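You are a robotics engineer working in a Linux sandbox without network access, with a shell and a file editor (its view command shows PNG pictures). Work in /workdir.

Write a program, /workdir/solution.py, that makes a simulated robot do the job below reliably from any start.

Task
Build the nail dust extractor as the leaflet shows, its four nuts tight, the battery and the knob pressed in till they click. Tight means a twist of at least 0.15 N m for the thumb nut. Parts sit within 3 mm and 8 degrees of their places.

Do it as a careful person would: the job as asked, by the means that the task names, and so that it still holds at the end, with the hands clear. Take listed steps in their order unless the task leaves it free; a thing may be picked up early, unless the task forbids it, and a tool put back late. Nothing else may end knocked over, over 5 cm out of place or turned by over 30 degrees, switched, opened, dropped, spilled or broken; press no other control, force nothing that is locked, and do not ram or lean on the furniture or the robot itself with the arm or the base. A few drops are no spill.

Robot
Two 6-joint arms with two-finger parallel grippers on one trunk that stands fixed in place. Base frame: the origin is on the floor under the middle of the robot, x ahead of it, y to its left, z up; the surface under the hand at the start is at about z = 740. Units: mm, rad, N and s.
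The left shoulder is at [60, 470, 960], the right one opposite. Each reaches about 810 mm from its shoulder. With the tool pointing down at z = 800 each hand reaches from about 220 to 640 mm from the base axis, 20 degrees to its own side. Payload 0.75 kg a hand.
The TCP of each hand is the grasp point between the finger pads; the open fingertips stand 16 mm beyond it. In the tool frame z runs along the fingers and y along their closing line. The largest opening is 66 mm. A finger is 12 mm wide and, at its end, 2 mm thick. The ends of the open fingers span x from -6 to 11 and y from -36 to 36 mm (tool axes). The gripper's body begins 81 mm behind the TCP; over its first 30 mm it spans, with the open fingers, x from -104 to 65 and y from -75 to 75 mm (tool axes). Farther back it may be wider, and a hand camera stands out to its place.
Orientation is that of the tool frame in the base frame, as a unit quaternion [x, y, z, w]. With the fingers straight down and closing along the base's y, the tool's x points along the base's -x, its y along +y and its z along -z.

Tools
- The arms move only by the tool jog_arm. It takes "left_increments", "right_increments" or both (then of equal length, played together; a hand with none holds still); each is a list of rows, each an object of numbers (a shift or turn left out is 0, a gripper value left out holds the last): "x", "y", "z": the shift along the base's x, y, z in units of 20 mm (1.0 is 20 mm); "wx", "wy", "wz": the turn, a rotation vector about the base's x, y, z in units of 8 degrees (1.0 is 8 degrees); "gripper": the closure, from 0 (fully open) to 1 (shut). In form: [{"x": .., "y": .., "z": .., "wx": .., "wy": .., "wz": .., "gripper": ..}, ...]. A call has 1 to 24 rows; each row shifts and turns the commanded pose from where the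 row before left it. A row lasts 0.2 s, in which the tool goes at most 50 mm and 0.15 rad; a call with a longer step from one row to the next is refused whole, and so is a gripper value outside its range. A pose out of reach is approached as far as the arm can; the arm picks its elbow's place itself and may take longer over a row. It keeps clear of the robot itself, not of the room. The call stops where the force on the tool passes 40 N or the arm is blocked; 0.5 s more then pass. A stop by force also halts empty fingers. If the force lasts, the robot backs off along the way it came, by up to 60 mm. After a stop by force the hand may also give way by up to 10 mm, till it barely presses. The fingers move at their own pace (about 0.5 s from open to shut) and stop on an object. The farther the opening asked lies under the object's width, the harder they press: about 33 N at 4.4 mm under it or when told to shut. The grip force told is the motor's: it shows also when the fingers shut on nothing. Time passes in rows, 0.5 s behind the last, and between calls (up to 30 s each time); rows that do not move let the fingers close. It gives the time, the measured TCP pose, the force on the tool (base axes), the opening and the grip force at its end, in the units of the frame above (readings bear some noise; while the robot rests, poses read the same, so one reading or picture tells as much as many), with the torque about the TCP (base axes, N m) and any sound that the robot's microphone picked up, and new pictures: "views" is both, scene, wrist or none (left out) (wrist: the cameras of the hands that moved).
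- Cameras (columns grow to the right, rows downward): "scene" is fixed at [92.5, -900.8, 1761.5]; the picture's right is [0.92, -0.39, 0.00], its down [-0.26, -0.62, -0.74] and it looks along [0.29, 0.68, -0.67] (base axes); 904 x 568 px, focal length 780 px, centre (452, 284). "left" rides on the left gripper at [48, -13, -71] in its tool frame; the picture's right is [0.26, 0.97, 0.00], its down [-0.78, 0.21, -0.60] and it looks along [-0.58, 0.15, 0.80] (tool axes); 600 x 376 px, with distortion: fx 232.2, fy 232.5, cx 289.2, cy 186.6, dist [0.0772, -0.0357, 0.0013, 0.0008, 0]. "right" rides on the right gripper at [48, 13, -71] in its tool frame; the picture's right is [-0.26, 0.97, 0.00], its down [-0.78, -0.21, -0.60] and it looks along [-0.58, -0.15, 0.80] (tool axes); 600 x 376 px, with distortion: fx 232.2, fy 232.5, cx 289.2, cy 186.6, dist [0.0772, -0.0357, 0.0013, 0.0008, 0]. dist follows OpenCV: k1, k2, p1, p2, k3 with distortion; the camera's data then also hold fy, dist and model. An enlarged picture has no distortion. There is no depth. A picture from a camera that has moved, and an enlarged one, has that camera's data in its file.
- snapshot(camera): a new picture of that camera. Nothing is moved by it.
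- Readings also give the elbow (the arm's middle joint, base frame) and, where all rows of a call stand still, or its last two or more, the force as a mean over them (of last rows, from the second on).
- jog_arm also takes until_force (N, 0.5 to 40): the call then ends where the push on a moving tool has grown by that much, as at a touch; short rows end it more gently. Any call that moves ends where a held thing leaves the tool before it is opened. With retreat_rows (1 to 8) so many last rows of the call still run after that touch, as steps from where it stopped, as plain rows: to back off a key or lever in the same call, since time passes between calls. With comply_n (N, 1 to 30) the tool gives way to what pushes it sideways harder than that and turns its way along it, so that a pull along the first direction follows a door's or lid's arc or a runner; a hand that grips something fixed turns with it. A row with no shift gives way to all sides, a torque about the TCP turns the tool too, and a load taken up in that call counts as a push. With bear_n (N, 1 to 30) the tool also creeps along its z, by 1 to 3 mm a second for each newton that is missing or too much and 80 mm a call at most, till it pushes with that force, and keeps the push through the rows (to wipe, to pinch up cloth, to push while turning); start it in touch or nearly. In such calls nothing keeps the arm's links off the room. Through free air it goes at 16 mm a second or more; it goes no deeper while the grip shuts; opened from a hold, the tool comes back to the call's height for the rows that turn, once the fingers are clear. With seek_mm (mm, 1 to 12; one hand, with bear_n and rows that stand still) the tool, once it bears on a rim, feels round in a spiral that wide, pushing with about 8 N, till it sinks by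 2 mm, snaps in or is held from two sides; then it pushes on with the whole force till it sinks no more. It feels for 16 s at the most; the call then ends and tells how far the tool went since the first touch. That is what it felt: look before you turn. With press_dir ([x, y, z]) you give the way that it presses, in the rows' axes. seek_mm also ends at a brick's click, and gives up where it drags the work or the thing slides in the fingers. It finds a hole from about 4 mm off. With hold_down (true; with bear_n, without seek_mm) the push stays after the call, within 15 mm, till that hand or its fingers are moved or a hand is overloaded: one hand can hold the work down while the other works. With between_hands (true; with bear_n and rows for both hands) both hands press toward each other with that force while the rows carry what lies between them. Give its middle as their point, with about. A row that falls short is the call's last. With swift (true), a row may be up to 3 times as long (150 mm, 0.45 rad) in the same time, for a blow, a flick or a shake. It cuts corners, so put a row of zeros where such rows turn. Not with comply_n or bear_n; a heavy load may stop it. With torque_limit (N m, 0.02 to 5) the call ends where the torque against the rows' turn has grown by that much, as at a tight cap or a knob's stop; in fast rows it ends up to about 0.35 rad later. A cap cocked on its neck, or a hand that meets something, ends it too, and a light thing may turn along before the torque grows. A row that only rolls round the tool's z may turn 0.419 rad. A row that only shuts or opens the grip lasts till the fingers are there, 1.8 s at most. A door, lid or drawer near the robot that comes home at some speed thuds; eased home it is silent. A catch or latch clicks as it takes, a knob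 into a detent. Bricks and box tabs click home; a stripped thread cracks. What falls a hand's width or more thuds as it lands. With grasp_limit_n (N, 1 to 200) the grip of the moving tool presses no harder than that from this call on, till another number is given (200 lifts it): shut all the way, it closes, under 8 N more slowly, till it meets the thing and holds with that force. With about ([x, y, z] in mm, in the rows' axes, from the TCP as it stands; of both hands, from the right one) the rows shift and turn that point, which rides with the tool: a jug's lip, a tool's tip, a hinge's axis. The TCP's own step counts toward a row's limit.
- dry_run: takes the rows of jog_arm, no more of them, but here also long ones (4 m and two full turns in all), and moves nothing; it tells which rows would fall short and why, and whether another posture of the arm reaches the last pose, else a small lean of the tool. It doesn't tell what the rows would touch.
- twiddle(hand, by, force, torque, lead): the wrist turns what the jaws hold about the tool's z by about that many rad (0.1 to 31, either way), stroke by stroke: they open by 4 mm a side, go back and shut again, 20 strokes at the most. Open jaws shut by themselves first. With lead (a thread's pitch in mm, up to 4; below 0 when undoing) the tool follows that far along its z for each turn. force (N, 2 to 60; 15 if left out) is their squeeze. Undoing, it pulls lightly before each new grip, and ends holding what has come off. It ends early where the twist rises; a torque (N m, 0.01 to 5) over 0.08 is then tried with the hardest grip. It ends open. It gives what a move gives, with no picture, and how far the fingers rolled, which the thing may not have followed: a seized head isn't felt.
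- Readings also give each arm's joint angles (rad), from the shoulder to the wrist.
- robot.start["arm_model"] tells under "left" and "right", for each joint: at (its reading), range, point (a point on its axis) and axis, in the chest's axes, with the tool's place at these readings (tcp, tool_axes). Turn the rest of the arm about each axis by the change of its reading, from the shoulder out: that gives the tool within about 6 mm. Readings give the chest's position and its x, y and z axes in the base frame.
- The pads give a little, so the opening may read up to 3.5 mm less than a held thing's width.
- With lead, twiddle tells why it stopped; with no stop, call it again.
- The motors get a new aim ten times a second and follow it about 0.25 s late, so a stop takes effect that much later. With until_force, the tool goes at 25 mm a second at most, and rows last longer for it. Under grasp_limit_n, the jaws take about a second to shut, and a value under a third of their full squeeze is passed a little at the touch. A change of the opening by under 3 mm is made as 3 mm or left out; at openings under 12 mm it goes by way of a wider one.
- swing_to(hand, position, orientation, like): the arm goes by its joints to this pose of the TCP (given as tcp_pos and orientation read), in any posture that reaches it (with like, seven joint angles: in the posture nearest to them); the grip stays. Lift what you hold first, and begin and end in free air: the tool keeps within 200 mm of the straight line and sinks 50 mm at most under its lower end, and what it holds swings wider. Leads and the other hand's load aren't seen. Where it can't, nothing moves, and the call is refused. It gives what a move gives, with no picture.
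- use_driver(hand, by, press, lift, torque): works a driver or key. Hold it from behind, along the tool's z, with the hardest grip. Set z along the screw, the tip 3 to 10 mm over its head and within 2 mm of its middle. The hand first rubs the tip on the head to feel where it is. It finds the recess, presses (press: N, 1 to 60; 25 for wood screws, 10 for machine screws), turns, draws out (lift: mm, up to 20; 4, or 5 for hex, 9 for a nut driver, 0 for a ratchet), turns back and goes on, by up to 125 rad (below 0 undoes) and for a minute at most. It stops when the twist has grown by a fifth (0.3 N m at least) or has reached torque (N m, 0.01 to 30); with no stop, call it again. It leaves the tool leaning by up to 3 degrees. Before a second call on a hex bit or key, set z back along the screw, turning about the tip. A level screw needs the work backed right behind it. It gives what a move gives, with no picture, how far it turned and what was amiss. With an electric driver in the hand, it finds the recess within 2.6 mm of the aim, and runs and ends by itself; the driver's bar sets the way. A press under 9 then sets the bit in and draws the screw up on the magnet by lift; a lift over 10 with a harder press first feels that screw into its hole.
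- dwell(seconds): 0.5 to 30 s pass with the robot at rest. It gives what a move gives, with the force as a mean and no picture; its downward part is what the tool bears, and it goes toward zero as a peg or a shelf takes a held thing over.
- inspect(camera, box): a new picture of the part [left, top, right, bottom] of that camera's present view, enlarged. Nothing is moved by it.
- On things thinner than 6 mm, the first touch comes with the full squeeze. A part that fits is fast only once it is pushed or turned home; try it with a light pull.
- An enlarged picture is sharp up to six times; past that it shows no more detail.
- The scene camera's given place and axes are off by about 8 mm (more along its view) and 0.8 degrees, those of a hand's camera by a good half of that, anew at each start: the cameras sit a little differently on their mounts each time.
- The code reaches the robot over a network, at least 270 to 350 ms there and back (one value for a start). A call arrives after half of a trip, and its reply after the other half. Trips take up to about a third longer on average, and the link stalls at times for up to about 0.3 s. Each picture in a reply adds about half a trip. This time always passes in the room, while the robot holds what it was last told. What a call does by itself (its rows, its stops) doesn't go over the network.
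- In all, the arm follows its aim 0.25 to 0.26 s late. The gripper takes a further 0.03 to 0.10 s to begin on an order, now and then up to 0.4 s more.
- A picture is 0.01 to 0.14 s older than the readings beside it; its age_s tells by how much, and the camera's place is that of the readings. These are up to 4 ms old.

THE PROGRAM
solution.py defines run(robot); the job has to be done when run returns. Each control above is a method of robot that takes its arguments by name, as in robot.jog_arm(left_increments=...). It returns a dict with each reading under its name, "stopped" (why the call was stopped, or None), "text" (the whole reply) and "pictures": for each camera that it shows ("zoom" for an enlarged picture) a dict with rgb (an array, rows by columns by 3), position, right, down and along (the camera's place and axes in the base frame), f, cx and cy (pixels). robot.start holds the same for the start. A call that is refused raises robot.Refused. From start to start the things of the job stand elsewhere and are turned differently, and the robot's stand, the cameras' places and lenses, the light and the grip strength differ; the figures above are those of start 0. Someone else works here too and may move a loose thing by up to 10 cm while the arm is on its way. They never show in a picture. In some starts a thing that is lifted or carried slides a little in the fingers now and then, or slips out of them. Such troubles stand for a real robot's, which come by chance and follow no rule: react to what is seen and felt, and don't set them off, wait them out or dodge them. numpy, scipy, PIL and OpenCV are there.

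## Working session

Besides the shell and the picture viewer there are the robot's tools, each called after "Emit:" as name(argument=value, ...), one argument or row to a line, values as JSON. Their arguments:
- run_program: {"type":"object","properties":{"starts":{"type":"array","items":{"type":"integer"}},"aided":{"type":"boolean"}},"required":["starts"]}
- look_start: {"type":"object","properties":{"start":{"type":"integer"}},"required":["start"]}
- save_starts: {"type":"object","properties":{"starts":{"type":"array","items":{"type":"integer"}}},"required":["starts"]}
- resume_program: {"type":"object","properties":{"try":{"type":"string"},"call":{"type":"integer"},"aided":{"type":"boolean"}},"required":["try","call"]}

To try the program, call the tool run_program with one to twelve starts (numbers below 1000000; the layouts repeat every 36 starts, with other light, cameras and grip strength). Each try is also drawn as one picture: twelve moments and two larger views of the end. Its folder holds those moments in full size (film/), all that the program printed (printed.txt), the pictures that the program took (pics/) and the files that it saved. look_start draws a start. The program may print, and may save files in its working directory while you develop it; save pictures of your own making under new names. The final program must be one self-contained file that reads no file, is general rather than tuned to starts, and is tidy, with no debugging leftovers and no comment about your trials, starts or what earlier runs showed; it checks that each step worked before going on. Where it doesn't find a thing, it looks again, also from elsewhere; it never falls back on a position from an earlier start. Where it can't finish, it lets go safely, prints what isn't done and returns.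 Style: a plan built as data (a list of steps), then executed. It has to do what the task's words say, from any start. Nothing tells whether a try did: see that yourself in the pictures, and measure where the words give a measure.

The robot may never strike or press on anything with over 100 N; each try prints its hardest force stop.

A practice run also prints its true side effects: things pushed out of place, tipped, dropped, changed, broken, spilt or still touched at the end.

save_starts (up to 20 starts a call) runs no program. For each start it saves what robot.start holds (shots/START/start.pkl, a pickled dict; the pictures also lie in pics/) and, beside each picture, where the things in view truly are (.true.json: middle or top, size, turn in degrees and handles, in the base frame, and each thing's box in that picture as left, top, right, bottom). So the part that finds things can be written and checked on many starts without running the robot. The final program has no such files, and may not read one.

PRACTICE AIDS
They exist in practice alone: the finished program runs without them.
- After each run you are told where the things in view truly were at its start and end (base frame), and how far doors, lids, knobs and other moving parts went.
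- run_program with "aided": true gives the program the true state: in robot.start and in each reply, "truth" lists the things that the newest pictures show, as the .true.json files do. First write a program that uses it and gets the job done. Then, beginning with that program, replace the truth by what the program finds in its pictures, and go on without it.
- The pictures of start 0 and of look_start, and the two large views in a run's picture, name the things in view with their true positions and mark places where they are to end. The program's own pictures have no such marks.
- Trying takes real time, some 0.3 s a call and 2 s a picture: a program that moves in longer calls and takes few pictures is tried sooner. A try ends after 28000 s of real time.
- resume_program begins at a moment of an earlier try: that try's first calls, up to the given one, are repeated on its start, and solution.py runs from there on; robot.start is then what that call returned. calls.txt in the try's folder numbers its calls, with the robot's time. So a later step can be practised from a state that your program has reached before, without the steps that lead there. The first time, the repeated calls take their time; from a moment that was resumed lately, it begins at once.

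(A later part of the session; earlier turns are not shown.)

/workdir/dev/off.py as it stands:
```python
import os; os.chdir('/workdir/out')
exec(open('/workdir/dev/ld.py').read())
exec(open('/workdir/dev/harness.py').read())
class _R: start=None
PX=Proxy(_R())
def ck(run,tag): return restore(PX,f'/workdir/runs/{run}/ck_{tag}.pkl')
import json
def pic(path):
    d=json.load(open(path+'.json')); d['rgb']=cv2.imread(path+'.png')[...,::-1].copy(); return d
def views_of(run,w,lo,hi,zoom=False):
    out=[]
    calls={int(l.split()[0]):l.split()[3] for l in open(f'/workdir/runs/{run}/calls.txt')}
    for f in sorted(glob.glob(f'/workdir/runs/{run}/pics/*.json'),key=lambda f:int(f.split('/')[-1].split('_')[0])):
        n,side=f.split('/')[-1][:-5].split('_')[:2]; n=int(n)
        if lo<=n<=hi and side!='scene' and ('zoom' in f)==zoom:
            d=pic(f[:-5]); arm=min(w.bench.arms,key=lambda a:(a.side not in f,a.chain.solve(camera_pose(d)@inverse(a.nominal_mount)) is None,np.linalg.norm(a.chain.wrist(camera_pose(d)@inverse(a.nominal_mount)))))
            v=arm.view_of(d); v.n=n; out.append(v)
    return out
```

```bash
cd /workdir && cat src/j_worker.py src/k_builder.py
```

```text
# ---------------------------------------------------------------- handling

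def hover(kind, place, tool):
    """How far a hand has to be raised from its grip on a part for the fingertips to be well over it."""
    return max(40, carry(place, kind.corners)[:, 2].max() - carry(tool, FINGERTIP)[2] + 30)


class Worker:
    """Takes parts up and puts them down."""

    def __init__(self, robot):
        self.bench = Bench(robot)
        self.finder = Finder(self.bench)
        self.shunned, self.lost, self.held = [], {}, None

    @property
    def planner(self):
        return Planner(self.bench, self.shunned)

    def lose(self, thing, why=""):
        """Notes that it is no longer known where a part is."""
        self.bench.things.remove(thing)
        self.lost[thing.kind] = thing
        for arm in self.bench.arms:
            arm.load = None if arm.load is thing else arm.load
        return Trouble("the %s %s" % (thing.kind.name, why))

    def find_again(self, kind):
        """Looks for a lost part under the place where it last was, then around that, and then everywhere."""
        bench, thing = self.bench, self.lost.pop(kind, None)
        if thing and self.finder.missing(kind):
            spot = bench.landing(thing)
            self.finder.follow_up(spot, kind)
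            self.finder.search([kind], spot, 150, 110)
        for _ in range(2):
            if not bench.loose(kind):
                self.finder.search([kind], bench.middle, 700, 110)

    def among_parts(self, view, but=None):
        """The view with the fitted parts and the hand's load known to stand in its way, but for one part."""
        things = [thing for thing in self.bench.things if thing.seated and thing is not but]
        view = view.behind((solid, thing.pose) for thing in things for solid in thing.kind.shape.solids)
        return view.behind((solid, view.tool @ view.grip) for solid in view.load.kind.shape.solids) if view.load not in (None, but) else view

    def close_view(self, arm, thing, place, margin):
        kind = thing.kind
        view = arm.zoom(carry(place, kind.middle + (kind.corners - kind.middle) * (1 + margin / kind.radius)), 2)
        return self.among_parts(view, thing).behind((solid, self.bench.housing) for solid in HOUSING.solids)

    def sighted(self, arm, thing, place):
        """A part's pose as it shows from here; None if it doesn't show at this place."""
        view = self.close_view(arm, thing, place, 8)
        view.tinted = thing.kind not in (SPACER, KNOB)
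        fit = refit([view], thing.kind, place, spread([1, 1, 2], 1), Fit.WIDE)
        miss = twist_between(place, fit.pose, carry(place, thing.kind.middle))
        near = np.hypot(*miss[:2]) < 3 and abs(miss[2]) < (6.5 if thing.kind is BATTERY else 3)
        return fit.pose if fit.quality > 0.5 and near and np.linalg.norm(miss[3:5]) < 0.12 else None

    def is_there(self, thing):
        """Looks at a part from where it shows best."""
        arm, tool = self.bench.vantage(carry(thing.pose, 2.3 * thing.kind.middle), 150 + 1.5 * thing.kind.radius, but=[thing])
        self.bench.travel(arm, tool)
        return self.sighted(arm, thing, thing.pose) is not None

    def review(self, spot):
        """Looks whether the loose parts around a spot still lie where they did, and finds those that don't."""
        for thing in list(self.bench.things):
            if not thing.seated and np.linalg.norm(thing.middle - spot) < thing.kind.radius + 130:
                with contextlib.suppress(Trouble):
                    if not self.is_there(thing):
                        self.lose(thing)
                        self.find_again(thing.kind)

    def check_place(self, arm, thing):
        """Makes sure from above that a part still lies where it did, and tells its place more exactly."""
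        view = self.close_view(arm, thing, thing.pose, 10)
        tilt = 0.3 if thing.kind.radius < 15 else 1
        doubt = spread([2, 2, 0.8], [tilt, tilt, 2])
        fit = refit([view], thing.kind, thing.pose, doubt, Fit.WIDE)
        if fit.quality < 0.65:
            fit = max((refit([view], thing.kind, shifted(thing.pose, 3 * shift), doubt, Fit.WIDE) for shift in [UP, -UP, *compass(6)]),
                      key=lambda fit: fit.support)
        if fit.quality < 0.5:
            raise self.lose(thing, "isn't where it was")
        thing.pose = fit.pose

    def check_hold(self, arm):
        """Makes sure by the fingers' gap that a part is still in the hand."""
        arm.load.pose = arm.tool @ arm.grip
        if arm.gap < arm.width - 5:
            raise self.lose(arm.load, "has left the hand")

    def check_load(self, arm):
        """Finds out how a part sits in the hand, as it may have slid or swung between the fingers; tells how clearly."""
        self.check_hold(arm)
        kind = arm.load.kind
        view = self.close_view(arm, arm.load, arm.load.pose, 10)
        view.tinted = kind is not SPACER
        guess, doubt = view.tool @ arm.grip, spread([1.2, 1.2, 0.7], 1.5)
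        fit = refit([view], kind, guess, doubt)
        slips = [nudged(guess, np.r_[-drop * UP, swing * view.tool[:3, 1]], carry(view.tool, FINGERTIP - 4 * UP))
                 for drop, swing in itertools.product((0, 3, 6), (0, -0.15, 0.15))]
        slid = max((refit([view], kind, slip, doubt * 3, Fit.WIDE) for slip in slips), key=lambda fit: fit.support)
        fit = slid if slid.support > 1.15 * fit.support else fit
        if fit.quality < 0.42:
            raise Trouble("the %s doesn't sit right in the hand" % kind.name)
        arm.grip, arm.load.pose = inverse(view.tool) @ fit.pose, fit.pose
        return fit.quality

    def take(self, how):
        arm, thing = how.arm, how.thing
        tool = thing.pose @ how.grip
        self.shunned.append(tool)
        arm.open_to(how.opening)
        self.bench.travel(arm, raised(tool, hover(thing.kind, thing.pose, tool)))
        self.check_place(arm, thing)
        tool = thing.pose @ how.grip
        arm.descend(tool, 1.0)
        arm.open_to(0, grasp_limit_n=thing.kind.squeeze)
        if not how.width - 5 < arm.gap < how.span + 2.5:
            raise self.lose(thing, "isn't between the fingers")
        arm.load, arm.width, self.held = thing, how.width, (thing.pose, tool)
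        arm.grip = shifted(inverse(how.grip), (inverse(arm.tool) @ tool)[:3, 3] * [1, 0, 1])
        arm.rise(40)
        self.check_hold(arm)

    def let_go(self, arm, rise, play=6):
        arm.relieve()
        arm.load.pose = arm.tool @ arm.grip
        arm.open_to(max(arm.width, arm.gap) + play)
        arm.load = None
        arm.rise(rise)

    def set_down(self, arm, place, tool):
        """Puts what a hand holds down by touch, about at this place and with the hand turned so."""
        skin = arm.load.kind.skin
        tool = raised(tool, carry(place, skin)[:, 2].min() - carry(tool @ arm.grip, skin)[:, 2].min())
        self.bench.travel(arm, raised(tool, 40))
        self.check_hold(arm)
        arm.descend(raised(tool, 12), 3)
        arm.sink(tool[2, 3] - 6, 2.5, 3)
        arm.sink(tool[2, 3] + 3, 2.5, 8)
        self.let_go(arm, hover(arm.load.kind, tool @ arm.grip, tool))

    def relay(self, how):
        """Puts a part down on its way, and gives it as it has come to lie."""
        thing = how.thing
        self.set_down(how.arm, how.goal, how.goal @ how.grip)
        self.lose(thing)
        self.find_again(thing.kind)
        return min(self.bench.loose(thing.kind), key=lambda found: np.linalg.norm(found.middle - thing.middle), default=None)

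    def clear_hands(self):
        """Gets the hands into free air, and puts back what they hold."""
        for arm in self.bench.arms:
            if arm.load:
                with contextlib.suppress(Trouble):
                    self.check_hold(arm)
            if arm not in self.bench.away:
                if not arm.load and arm.reading("grasp_force") > 2:
                    arm.open_to(arm.gap + 10)
                arm.rise(40)
            if arm.load:
                thing = arm.load
                self.set_down(arm, *self.held)
                self.lose(thing)

    def housing_from(self, arm):
        """The housing's pose as it shows from here, unless the hand's load hides too much of it."""
        fit = Fit([self.among_parts(arm.look())], HOUSING, self.bench.housing, spread([1.5, 1.5, 0.5], [0.1, 0.1, 0.4]), Fit.FINE)
        if fit.count < 80:
            return self.bench.housing
        if fit.quality < 0.35:
            raise Trouble("the housing isn't where it was")
        return fit.pose

    def locate_housing(self):
        """Looks where the housing now stands."""
        bench, eyes = self.bench, []
        for _ in range(3):
            arm, tool = bench.vantage(carry(bench.housing, HOUSING_MIDDLE + 95 * UP), 250, eyes)
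            bench.travel(arm, tool)
            view, doubt = arm.look(), spread([4, 4, 0.7], [0.15, 0.15, 2])
            fit = Fit([self.among_parts(view)], HOUSING, bench.housing, doubt)
            if fit.quality < 0.6:
                yaws = yaw_of(bench.housing) + np.radians(np.arange(-42, 43, 3))
                guesses = search([view], HOUSING, grid(bench.housing[:3, 3], 120, 120, 6), yaws, 6)
                fit = max([fit] + [Fit([view], HOUSING, guess, doubt) for _, guess in guesses], key=lambda fit: fit.support)
            if fit.quality > 0.42:
                if np.abs(carry(fit.pose, HOUSING_CORNERS) - carry(bench.housing, HOUSING_CORNERS))[:, :2].max() > 0.8:
                    bench.move_housing(fit.pose)
                return
            eyes.append(view.eye)
        raise Trouble("the housing isn't to be seen")

    def set_aside(self, thing, spots, distance):
        """Puts a part down at a distance from some spots; tells whether there was a way to."""
        for _ in range(3):
            how = thing and self.planner.aside(thing, spots, distance)
            if not how:
                break
            self.take(how)
            thing = self.relay(how)
            if all(np.linalg.norm(how.stop[:2, 3] - spot[:2]) > distance + how.thing.kind.radius for spot in spots):
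                return True
        return False

    def shift_housing(self, steps):
        """Draws the open housing nearer, if these steps need that."""
        bench = self.bench
        shift, others = housing_shift(bench, steps)
        if not shift.any():
            return
        for thing in others:
            if not self.set_aside(thing, [carry(bench.housing, HOUSING_MIDDLE) + shift], 190):
                raise Trouble("the %s can't be got out of the housing's way" % thing.kind.name)
        arm, tool, thickness = self.planner.wall_grip(shift)
        arm.open_to(thickness + 12)
        bench.travel(arm, raised(tool, 30))
        arm.descend(tool, 1.5)
        arm.open_to(0, grasp_limit_n=30)
        if abs(arm.gap - thickness + 0.5) > 2.7:
            raise Trouble("the housing's wall isn't between the fingers")
        arm.drag(shift)
        bench.move_housing(shifted(bench.housing, shift))
        arm.open_to(thickness + 12)
        arm.rise(30)
        self.locate_housing()


# ---------------------------------------------------------------- the job

class Step:
    """One line of the plan: which kind of part goes where in the housing's frame, and what is then done to it.

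    mouth: the height at which the part meets its guides. low: the height at which it is let go, if not in its seat.
    rests: the height to which it slides from there. play: by how much the fingers open to let it go.
    """

    def __init__(self, kind, place, yaw=0.0, mouth=POST_TOP, low=None, rests=None, play=6, then=None):
        self.kind, self.seat, self.mouth, self.play, self.then = kind, flat(place, yaw), mouth, play, then
        self.low = low or place[2]
        self.rests = rests or self.low
        self.rise = max(mouth + 22, POST_TOP + 15) - self.low

    def at(self, height):
        return raised(self.seat, height - self.seat[2, 3])

    def next_carry(self, planner):
        bench = planner.bench
        return planner.next_carry(bench.loose(self.kind), self.kind.alike(bench.housing @ self.at(self.low)), self.rise, self.play)

    def effort(self, bench, housing):
        """How awkward the seat is for the hands with the housing standing so."""
        grips = Grips(self.kind, np.eye(4))
        puts = np.array(self.kind.alike(housing @ self.at(self.low)))[:2, None] @ grips.poses
        return min(9, *((strain(arm, puts, self.rise) + grips.costs).min() for arm in bench.arms))

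    def __str__(self):
        return "the %s at %.0f, %.0f" % (self.kind.name, *self.seat[:2, 3])


PLAN = [
    *[Step(DAMPER, (x, y, FLOOR), low=79, rests=FLOOR) for x, y in POSTS],
    Step(FAN, (0, 0, 18.5)),
    *[Step(SPACER, (x, y, 43.5), low=79, rests=43.5) for x, y in POSTS],
    Step(FRAME, (0, 0, 53.5)),
    *[Step(CASSETTE, (0, y, 55.5), mouth=65.5) for y in (26.7, -26.7)],
    Step(GRILLE, (0, 0, 76.5)),
    *[Step(NUT, (x, y, 78.4), low=83.4, then="tighten") for x, y in POSTS],
    Step(KNOB, (-42, -108, 48), mouth=56, low=50, then="press"),
    Step(BATTERY, (59.5, -108, 21.5), mouth=DECK, low=37.5, rests=34.5, play=4, then="press"),
    Step(REST, (105, 0, WALL_TOP), yaw=np.pi / 2, mouth=87),
]
AIMS = [0 * UP, 0 * UP, *compass(4)[[2, 3, 0, 1]], 0 * UP, *1.8 * compass(8)[[5, 3, 7, 1]]]  # off the seat, try by try
PITCH = 0.8
FIRM_TWIST = 0.22  # N m: what the task asks for, and the wrist's own friction on top


class Builder(Worker):
    """Does the steps of the plan."""
    TRIES = 12
    delivered = None  # the last step whose part has been over its seat
    misses = 0  # how often the present step's part hasn't gone in

    def persist(self, name, action, recovery):
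        """Tries an action several times, with a recovery after each failure."""
        for attempt in range(self.TRIES):
            try:
                if attempt:
                    recovery()
                return action()
            except Exception as trouble:
                print("%s: %s" % (name, trouble))
        raise Trouble("%s failed %d times" % (name, self.TRIES))

    def prepare(self):
        self.persist("the calibration", lambda: calibrate(self.bench), self.clear_hands)
        self.persist("the survey", self.finder.survey, self.clear_hands)

    def do(self, step):
        self.misses = 0
        self.persist(step, lambda: self.complete(step), lambda: self.recover(step))

    def complete(self, step):
        thing = self.part_at(step) or self.fit(step)
        if step.then and not thing.fast:
            getattr(self, step.then)(step, thing)
            self.locate_housing()

    def recover(self, step):
        """Frees the hands, and finds out where the housing stands and whether the step's part is in its seat."""
        self.clear_hands()
        self.locate_housing()
        thing = self.part_at(step)
        if thing and not self.is_there(thing):
            self.lose(thing)
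        elif not thing and self.delivered is step and self.finder.missing(step.kind):
            for height in {step.rests, step.seat[2, 3]}:
                thing = Thing(step.kind, self.bench.housing @ step.at(height))
                if self.is_there(thing):
                    thing.seated = True
                    return self.bench.things.append(thing)
        if len(self.shunned) > 2:
            self.review(self.shunned[-1][:3, 3])

    def part_at(self, step):
        """The part that is in a step's seat, if any."""
        seat = (self.bench.housing @ step.seat)[:2, 3]
        return next((thing for thing in self.bench.things
                     if thing.kind is step.kind and thing.seated and np.linalg.norm(thing.pose[:2, 3] - seat) < 10), None)

    def make_room(self, step, how):
        """Moves the parts that make a way much harder than it need be; where there is no way, maybe the open housing."""
        others, spots = blockers(self.bench, step, how.cost - 3 if how else np.inf)
        moved = [self.set_aside(other, spots, 150) for other in others]
        if not how and not any(moved) and self.bench.loose(GRILLE):
            self.shift_housing(PLAN[PLAN.index(step):])

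    def fetch(self, step):
        """Gets a part into a hand that can take it to its seat."""
        self.find_again(step.kind)
        if step is PLAN[0] or step.kind is GRILLE:
            self.shift_housing(PLAN[PLAN.index(step):])
        for _ in range(5):
            if not self.bench.loose(step.kind):
                raise Trouble("no such part is to be seen")
            how = step.next_carry(self.planner)
            if not how or how.cost > 6.5:
                self.make_room(step, how)
                how = step.next_carry(self.planner) or step.next_carry(Planner(self.bench, self.shunned, graze=2.5))
            if not how:
                raise self.lose(self.bench.loose(step.kind)[0], "can't be got to its place")
            self.take(how)
            if how.stop is None:
                return how
            self.relay(how)
        raise Trouble("it doesn't get within reach")

    def fit(self, step):
        if step.kind.radius > 60:
            self.locate_housing()
        how = self.fetch(step)
        arm, thing, goal = how.arm, how.thing, inverse(self.bench.housing) @ how.goal
        self.check_load(arm)
        for _ in range(6):
            self.bench.travel(arm, raised(self.bench.housing @ goal @ inverse(arm.grip), step.rise))
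            clearness = self.check_load(arm)
            place, self.delivered = self.housing_from(arm) @ goal, step
            if self.insert(arm, shifted(place, AIMS[self.misses % len(AIMS)]), step.mouth - step.low, clearness):
                break
            self.misses += 1
            arm.rise(step.rise)
        else:
            raise Trouble("it doesn't go in")
        self.let_go(arm, step.rise, step.play)
        thing.pose = raised(place, step.rests - step.low)
        if self.sighted(arm, thing, thing.pose) is None and not self.is_there(thing):
            raise self.lose(thing, "doesn't show in its seat")
        thing.pose, thing.seated, self.shunned = self.bench.housing @ raised(goal, step.rests - step.low), True, []
        return thing

    def insert(self, arm, place, depth, clearness):
        """Lowers a part into its guides, which begin so far above the place; tells whether it got there."""
        tool = place @ inverse(arm.grip)
        level, leeway = tool[2, 3], np.clip(depth / 2, 2.5, 4.5)
        arm.descend(raised(tool, depth + 2.5), 0.6)
        if np.hypot(*arm.error[:2]) > 1.3:
            return False
        for radius in (2, 3.5, 5, None):
            if arm.sink(level + max(0, depth - 6), 2.5, 6):
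                arm.sink(level - 2, 4, 6)
            if arm.tool[2, 3] < level + leeway or not radius:
                break
            arm.wiggle(radius)
        if arm.tool[2, 3] > level + leeway or self.check_load(arm) < 0.72 * clearness:
            return False
        tilt = tilt_of(arm.load.pose)
        return tilt < 0.15 and arm.load.pose[2, 3] + tilt * arm.load.kind.radius < place[2, 3] + leeway + 1.5

    def tighten(self, step, nut):
        """Runs a nut down stroke by stroke, till it has stood up to a firm twist from two grips running."""
        arm, grips = self.planner.stroke(nut)
        place, looked, firm = nut.pose, -np.inf, 0
        arm.open_to(36)
        self.bench.travel(arm, raised(pose(nut.pose[:3, 3]) @ grips[0], 12))
        while firm < 2:
            carefully = nut.turned > 30
            if carefully or nut.turned > looked + 6:
                place, looked = self.sighted(arm, nut, pose(place[:3, 3])), nut.turned
                if place is None:
                    raise Trouble("it doesn't show on its post")
            if nut.turned > 70:
                raise Trouble("it doesn't get tight")
            tools = [pose(place[:3, 3] - i * TURN_STEP * PITCH / (2 * np.pi) * UP) @ grip for i, grip in enumerate(grips)]
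            done, tight = self.turn(arm, tools, 4 * (nut.turned < 4), 2 - firm if carefully else 0)
            place = raised(place, tools[done][2, 3] - tools[0][2, 3])
            nut.pose = raised(nut.pose, place[2, 3] - nut.pose[2, 3])
            nut.turned, firm = nut.turned + done * TURN_STEP, (firm + 1) * tight
        nut.fast = True
        arm.rise(30)

    def turn(self, arm, tools, lower, proofs):
        """One stroke through these poses, aimed so much lower to bear on the nut.

        It ends at so many firm twists, if any are asked for. Tells how far it got, and whether it ended so.
        """
        arm.dip(tools[0])
        arm.open_to(0, grasp_limit_n=40 if proofs else NUT.squeeze)
        if abs(arm.gap - 21) > 2.5:
            raise Trouble("it isn't between the fingers")
        done, twists, tight = 0, [], False
        while done < len(tools) - 1 and not tight:
            piece = tools[done + 1:done + 3 if proofs else None]
            arm.follow([raised(tool, -lower) for tool in piece])
            done += len(piece)
            twists.append(arm.twist)
            tight = 0 < proofs <= sum(twist > FIRM_TWIST for twist in twists) + (twists[-1] > 1.5 * FIRM_TWIST)
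        arm.open_to(36)
        arm.play([arm.reachable(tool) + arm.HOVER for tool in tools[done::-1]])
        return done, tight

    def press(self, step, thing):
        """Presses on a part's middle with the shut fingertips, harder and harder till it clicks."""
        top, stroke = carry(thing.pose, 2 * thing.kind.middle), (self.bench.housing @ step.seat)[2, 3] - thing.pose[2, 3]
        outwards = [heading(top - arm.chain.shoulder) for arm in self.bench.arms]
        arm, tool = self.planner.fingertips_at(top, outwards, 0, stroke * UP, [thing])
        arm.open_to(0, grasp_limit_n=10)
        self.bench.travel(arm, raised(tool, 30))
        arm.descend(raised(tool, 8))
        arm.clicked, force = False, 6
        arm.sink(tool[2, 3] + stroke - 3, 1.5, 3)
        while not arm.clicked and force < 36:
            level = arm.tool[2, 3]
            arm.bear(force)
            force += 2.5 * (level - arm.tool[2, 3] < 0.7)
        thing.pose, thing.fast = raised(thing.pose, np.clip(arm.tool[2, 3] - tool[2, 3], stroke, 0)), arm.clicked
        arm.bear(0)
        arm.rise(30)
        if not thing.fast:
            raise Trouble("it doesn't click")

    def finish(self):
        """Leaves the hands empty and clear of the work."""
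        for _ in range(2):
            with contextlib.suppress(Trouble):
                self.clear_hands()
                for arm in self.bench.arms:
                    self.bench.park(arm)
                return
        for arm in self.bench.arms:
            with contextlib.suppress(Trouble):
                if arm.load:
                    arm.sink(TABLE, 4, 3)
                    self.let_go(arm, 60)


def run(robot):
    builder, steps = Builder(robot), list(PLAN)
    try:
        builder.prepare()
        while steps:
            builder.do(steps[0])
            steps.pop(0)
    except Trouble as trouble:
        print("Stopped, as %s. Not done:" % trouble, "; ".join(map(str, steps)))
    builder.finish()
```

```bash
cd /workdir && grep -v '  fit\|  dip\|  turn' runs/038_start170/log.txt | head -70 | cut -c1-260; cat dev/t8.py; sed -n 136,146p runs/038_start170/calls.txt | cut -c1-400
```

```text
   anchor 0 left [-0.  0. -0.]
   anchored False [ 0.2  0.1 -0. ]
   anchor 1 right [-0. -0.  0.]
   anchored False [-0.   0.5 -0. ]
   STOP 141 jog_arm stopped in row 21 (left hand): the arm was blocked (upper arm on something outside); the commanded pose is now the measured one
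   TEXT 141 ['the left upper arm leant on something, up to 54 N', 'hardest press of base, trunk or arm so far: 54 N', 'stops so far: 1', 'stopped in row 21 (left hand): the arm was blocked (upper arm on something outside); the commanded pose is now the measure
 TROUBLE stopped in row 21 (left hand): the arm was blocked (upper arm on something outside); the commanded pose is now the measured one call 141
   TEXT 142 ['the left upper arm leant on something, up to 19 N', 'hardest press of base, trunk or arm so far: 54 N', 'stops so far: 1']
   TEXT 143 ['the left upper arm leant on something, up to 18 N', 'hardest press of base, trunk or arm so far: 54 N', 'stops so far: 1']
   anchor 143 left [-0.6  3.8 -4.4]
   TEXT 144 ['hardest press of base, trunk or arm so far: 54 N', 'stops so far: 1']
   anchored False [-1.6  1.3 -1.9]
   TEXT 146 ['hardest press of base, trunk or arm so far: 54 N', 'stops so far: 1']
   TEXT 148 ['hardest press of base, trunk or arm so far: 54 N', 'stops so far: 1']
   TEXT 150 ['hardest press of base, trunk or arm so far: 54 N', 'stops so far: 1']
   TEXT 152 ['hardest press of base, trunk or arm so far: 54 N', 'stops so far: 1']
   TEXT 153 ['hardest press of base, trunk or arm so far: 54 N', 'stops so far: 1']
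   TEXT 155 ['hardest press of base, trunk or arm so far: 54 N', 'stops so far: 1']
   TEXT 157 ['hardest press of base, trunk or arm so far: 54 N', 'stops so far: 1']
   TEXT 159 ['hardest press of base, trunk or arm so far: 54 N', 'stops so far: 1']
   TEXT 161 ['hardest press of base, trunk or arm so far: 54 N', 'stops so far: 1']
   TEXT 163 ['hardest press of base, trunk or arm so far: 54 N', 'stops so far: 1']
   TEXT 165 ['hardest press of base, trunk or arm so far: 54 N', 'stops so far: 1']
   TEXT 167 ['hardest press of base, trunk or arm so far: 54 N', 'stops so far: 1']
   TEXT 168 ['hardest press of base, trunk or arm so far: 54 N', 'stops so far: 1']
   TEXT 170 ['hardest press of base, trunk or arm so far: 54 N', 'stops so far: 1']
   TEXT 172 ['hardest press of base, trunk or arm so far: 54 N', 'stops so far: 1']
   TEXT 174 ['hardest press of base, trunk or arm so far: 54 N', 'stops so far: 1']
   TEXT 176 ['hardest press of base, trunk or arm so far: 54 N', 'stops so far: 1']
   TEXT 178 ['hardest press of base, trunk or arm so far: 54 N', 'stops so far: 1']
   TEXT 179 ['hardest press of base, trunk or arm so far: 54 N', 'stops so far: 1']
   TEXT 181 ['hardest press of base, trunk or arm so far: 54 N', 'stops so far: 1']
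   TEXT 182 ['hardest press of base, trunk or arm so far: 54 N', 'stops so far: 1']
   TEXT 183 ['hardest press of base, trunk or arm so far: 54 N', 'stops so far: 1']
   TEXT 185 ['hardest press of base, trunk or arm so far: 54 N', 'stops so far: 1']
   TEXT 187 ['hardest press of base, trunk or arm so far: 54 N', 'stops so far: 1']
   TEXT 188 ['hardest press of base, trunk or arm so far: 54 N', 'stops so far: 1']
   TEXT 190 ['hardest press of base, trunk or arm so far: 54 N', 'stops so far: 1']
   TEXT 192 ['hardest press of base, trunk or arm so far: 54 N', 'stops so far: 1']
   TEXT 194 ['hardest press of base, trunk or arm so far: 54 N', 'stops so far: 1']
   TEXT 196 ['hardest press of base, trunk or arm so far: 54 N', 'stops so far: 1']
   TEXT 198 ['hardest press of base, trunk or arm so far: 54 N', 'stops so far: 1']
   TEXT 200 ['hardest press of base, trunk or arm so far: 54 N', 'stops so far: 1']
   TEXT 201 ['hardest press of base, trunk or arm so far: 54 N', 'stops so far: 1']
   TEXT 203 ['hardest press of base, trunk or arm so far: 54 N', 'stops so far: 1']
   TEXT 205 ['hardest press of base, trunk or arm so far: 54 N', 'stops so far: 1']
   TEXT 207 ['hardest press of base, trunk or arm so far: 54 N', 'stops so far: 1']
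   TEXT 209 ['hardest press of base, trunk or arm so far: 54 N', 'stops so far: 1']
   TEXT 211 ['hardest press of base, trunk or arm so far: 54 N', 'stops so far: 1']
   TEXT 212 ['hardest press of base, trunk or arm so far: 54 N', 'stops so far: 1']
   TEXT 213 ['hardest press of base, trunk or arm so far: 54 N', 'stops so far: 1']
   TEXT 215 ['hardest press of base, trunk or arm so far: 54 N', 'stops so far: 1']
   TEXT 217 ['hardest press of base, trunk or arm so far: 54 N', 'stops so far: 1']
   TEXT 219 ['hardest press of base, trunk or arm so far: 54 N', 'stops so far: 1']
   TEXT 221 ['hardest press of base, trunk or arm so far: 54 N', 'stops so far: 1']
   TEXT 223 ['hardest press of base, trunk or arm so far: 54 N', 'stops so far: 1']
   anchor 223 right [-2.7 -1.1  4.1]
   TEXT 224 ['hardest press of base, trunk or arm so far: 54 N', 'stops so far: 1']
   anchored False [-3.3  0.1  3.8]
   TEXT 226 ['hardest press of base, trunk or arm so far: 54 N', 'stops so far: 1']
   TEXT 227 ['hardest press of base, trunk or arm so far: 54 N', 'stops so far: 1']
   TEXT 228 ['hardest press of base, trunk or arm so far: 54 N', 'stops so far: 1']
   TEXT 230 ['hardest press of base, trunk or arm so far: 54 N', 'stops so far: 1']
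   TEXT 232 ['hardest press of base, trunk or arm so far: 54 N', 'stops so far: 1']
   TEXT 233 ['hardest press of base, trunk or arm so far: 54 N', 'stops so far: 1']
   TEXT 234 ['hardest press of base, trunk or arm so far: 54 N', 'stops so far: 1']
   TEXT 236 ['hardest press of base, trunk or arm so far: 54 N', 'stops so far: 1']
   TEXT 237 ['hardest press of base, trunk or arm so far: 54 N', 'stops so far: 1']
   TEXT 238 ['hardest press of base, trunk or arm so far: 54 N', 'stops so far: 1']
   TEXT 240 ['hardest press of base, trunk or arm so far: 54 N', 'stops so far: 1']
exec(open('/workdir/dev/off.py').read())
w=ck('038_start170','00'); b=w.bench; print(b.middle)
import re
print([l[:260] for l in open('/workdir/runs/038_start170/calls.txt') if int(l.split()[0]) in (139,140,141,142)])
R=pickle.load(open('/workdir/runs/038_start170/rec.pkl','rb'))
a=b.arms[0]
def links(a,q):
    tool,axes,places=a.chain.unfold(q+a.offsets); return places[2],places[3],tool[:3,3]
rows=[(i,r) for i,r in enumerate(R) if r[0]=='left']
np.set_printoptions(precision=2)
for i,r in rows[:75]:
    e,wr,t=links(a,r[2])
    if i>35: print(i,r[2],e.round(),wr.round(),t.round())
136 283.2 s jog_arm
137 287.3 s jog_arm
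138 287.6 s snapshot
139 289.7 s jog_arm
140 290.1 s snapshot
141 295.4 s jog_arm
142 297.6 s jog_arm
143 301.0 s jog_arm
144 302.1 s swing_to
145 302.4 s snapshot
146 305.4 s jog_arm
```

```bash
cd /workdir && grep -n "WALLS\|ROBOT_DECK\|LEAFLET_ZONE" -A3 src/d_parts.py | head -50; cat dev/x_log.py dev/x_full.py dev/off.py
```

```text
206:ROBOT_DECK = Shape(solids=[box((-300, 188), (-700, 700), (0, 838))])
207-
208-# What surrounds the housing, from its middle: a wall and a shelf, where the leaflet may be, and where to look for props.
209:WALLS = Shape(solids=[box((-400, 600), (600, 700), (0, 800)), box((100, 600), (-900, -615), (0, 800))])
210:LEAFLET_ZONE = Shape(solids=[wedge(155, 480, 300)])
211-PINS = list(itertools.product((-66, -112), (-105.6, -35.2, 35.2, 105.6)))
212-PROPS = {"left mat": (mat_shape(135.5, PINS, ()), (-15, 300, 0), (72, 42)),
213-         "right mat": (mat_shape(143, (), (21.5, 96.5)), (-5, -295, 0), (72, 42)),
cv2.setNumThreads(1)
def wrap(cls,name,before=None,after=None):
    f=getattr(cls,name)
    def g(self,*a,**k):
        if before: before(self,*a,**k)
        r=f(self,*a,**k)
        if after: after(self,r,*a,**k)
        return r
    setattr(cls,name,g)
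def lean_of(T): return np.degrees(np.arccos(-T[2,2].clip(-1,1)))
wrap(Worker,'take',lambda s,how: log(' TAKE',how.thing.kind.name,how.thing.pose[:3,3],'tilt %.0f'%np.degrees(tilt_of(how.thing.pose)),how.arm.side,'lean %.0f->%.0f'%(lean_of(how.thing.pose@how.grip),lean_of(how.goal@how.grip)),'cost %.1f'%how.cost,'skew' if how.span>how.width else '',how.stop is None or how.stop[:3,3],'call',PX.n),
     lambda s,r,how: log('   gap',how.arm.gap,how.arm.reading('grasp_force')))
_Fit=Fit.__init__; LASTFIT=[None]
def _fit(s,*a,**k):
    _Fit(s,*a,**k); LASTFIT[0]=s
Fit.__init__=_fit
wrap(Worker,'housing_from',None,lambda s,r,arm: log('   housing q%.2f'%LASTFIT[0].quality,LASTFIT[0].count,twist_between(s.bench.housing,r,(arm.tool)[:3,3])*DEG))
wrap(Bench,'move_housing',lambda s,p: s.things and s.__dict__.get('real') is s and log('   MOVE_HOUSING q%.2f'%LASTFIT[0].quality,twist_between(s.housing,p,s.housing[:3,3])*DEG))
wrap(Worker,'check_load',None,lambda s,r,arm: log('   load q%.2f'%r,'tilt %.1f'%np.degrees(tilt_of(arm.load.pose))))
wrap(Builder,'insert',None,lambda s,r,arm,place,depth,c: log('   insert',r,'over %.1f'%((arm.tool@arm.grip)[2,3]-place[2,3]),'err',arm.error*DEG,'push %.1f'%arm.push,'call',PX.n))
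wrap(Worker,'sighted',None,lambda s,r,arm,th,pl: log('   sighted' if r is not None else '   NOT SIGHTED','q%.2f'%LASTFIT[0].quality,LASTFIT[0].count,twist_between(pl,LASTFIT[0].pose,th.middle)*DEG,'call',PX.n))
wrap(Planner,'stroke',None,lambda s,r,nut: log(' STROKE',r[0].side,len(r[1]),'lean %.0f'%lean_of(r[1][0]),'D %.0f'%np.linalg.norm((nut.middle-r[0].chain.shoulder)[:2])))
wrap(Planner,'fingertips_at',None,lambda s,r,*a: log(' POKE',r[0].side,'lean %.0f'%lean_of(r[1])))
wrap(Arm,'drag',lambda s,sh: log(' PULL',sh,'gap',s.gap,'call',PX.n))
wrap(Builder,'recover',lambda s,st: log(' RECOVER call',PX.n))
wrap(Finder,'examine',None,lambda s,r,spot,kinds: log(' EX',PX.n,spot,[k.name for k in kinds],r and (r.kind.name,r.pose[:3,3],'tilt %.0f'%np.degrees(tilt_of(r.pose)))))
wrap(Finder,'search',lambda s,kinds,near,reach,h: any(s.missing(k) for k in kinds) and log(' SEARCH',PX.n,[k.name for k in kinds if s.missing(k)],reach))
wrap(Arm,'bear',None,lambda s,r,f: log('   bear',f,'err',s.error*DEG,'z %.1f'%s.tool[2,3],'F',np.array(s.reading('ft_force'))))
_Tr=Trouble.__init__
def _trouble(s,*a):
    _Tr(s,*a); log(' TROUBLE',*a,'call',PX.n)
Trouble.__init__=_trouble
TW=[]
_tw=Arm.twist
def _twist(s):
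    t=_tw.fget(s); TW.append((t,s.error)); return t
Arm.twist=property(_twist)
def _turned(s,r,arm,tools,lo,c):
    log('   turn',PX.n,r,'z%.1f'%(tools[0][2,3]-TABLE),'tw',[int(100*t) for t,_ in TW],'maxerr',np.abs([e[:3] for _,e in TW]).max(0),'end',TW[-1][1][:3]); TW.clear()
wrap(Builder,'turn',None,_turned)
def do_steps(P,w,steps):
    for i in steps:
        log('STEP',i,PLAN[i],'call',P.n,'real %.0f cpu %.0f'%(time.time()-T0,time.process_time())); w.bench.real=w.bench
        w.do(PLAN[i]); del w.bench.real; checkpoint(P,w,'%02d'%(i+1))
T0=time.time()
wrap(Arm,'wiggle',lambda s,r: log('   wiggle',r,'z %.1f'%s.tool[2,3],'err',s.error*DEG,'push %.1f'%s.push))
def _dipped(s,r,goal): log('   dip',PX.n,s.error[:3])
wrap(Arm,'dip',None,_dipped)
wrap(Arm,'descend',None,lambda s,r,g,t=0: log('   down',PX.n,s.error*DEG,'push %.1f'%s.push))
wrap(Worker,'review',lambda s,spot: log(' REVIEW',spot,'call',PX.n))
wrap(Arm,'anchor',lambda s: log('   anchor',PX.n,s.side,s.error[:3]),lambda s,r: log('   anchored',s.adrift,s.error[:3]))
_open=Arm.open_to
def _open_to(s,gap,**k):
    _open(s,gap,**k)
    if gap==0: log('  fit-shut',PX.n,s.gap,s.reading('grasp_force'))
Arm.open_to=_open_to

import builtins,sys
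def print(*a,**k):
    builtins.print(*a,**k); e=sys.exc_info()[1]
    if e and not k and not isinstance(e,Trouble): log('ODD',traceback.format_exc())
def main(P):
    w=Builder(P); w.prepare(); checkpoint(P,w,'00'); TRACE[0]=1
    log('housing',w.bench.housing[:3,3],np.degrees(yaw_of(w.bench.housing)),'props',len(w.bench.props),'things',len(w.bench.things))
    failed=[]
    for part in (range(13),[13],[14],[15],[16],[17],[18],[19]):
        if failed and failed[0]==0 and part[0]<17: continue
        try: do_steps(P,w,part)
        except Exception:
            log(traceback.format_exc()); failed.append(part[0]); w.bench.__dict__.pop('real',None)
            try: w.clear_hands()
            except Trouble: pass
    print('FAILED %s'%failed if failed else 'DONE')
    w.finish(); log('END real %.0f cpu %.0f'%(time.time()-T0,time.process_time()))
import os; os.chdir('/workdir/out')
exec(open('/workdir/dev/ld.py').read())
exec(open('/workdir/dev/harness.py').read())
class _R: start=None
PX=Proxy(_R())
def ck(run,tag): return restore(PX,f'/workdir/runs/{run}/ck_{tag}.pkl')
import json
def pic(path):
    d=json.load(open(path+'.json')); d['rgb']=cv2.imread(path+'.png')[...,::-1].copy(); return d
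def views_of(run,w,lo,hi,zoom=False):
    out=[]
    calls={int(l.split()[0]):l.split()[3] for l in open(f'/workdir/runs/{run}/calls.txt')}
    for f in sorted(glob.glob(f'/workdir/runs/{run}/pics/*.json'),key=lambda f:int(f.split('/')[-1].split('_')[0])):
        n,side=f.split('/')[-1][:-5].split('_')[:2]; n=int(n)
        if lo<=n<=hi and side!='scene' and ('zoom' in f)==zoom:
            d=pic(f[:-5]); arm=min(w.bench.arms,key=lambda a:(a.side not in f,a.chain.solve(camera_pose(d)@inverse(a.nominal_mount)) is None,np.linalg.norm(a.chain.wrist(camera_pose(d)@inverse(a.nominal_mount)))))
            v=arm.view_of(d); v.n=n; out.append(v)
    return out
```

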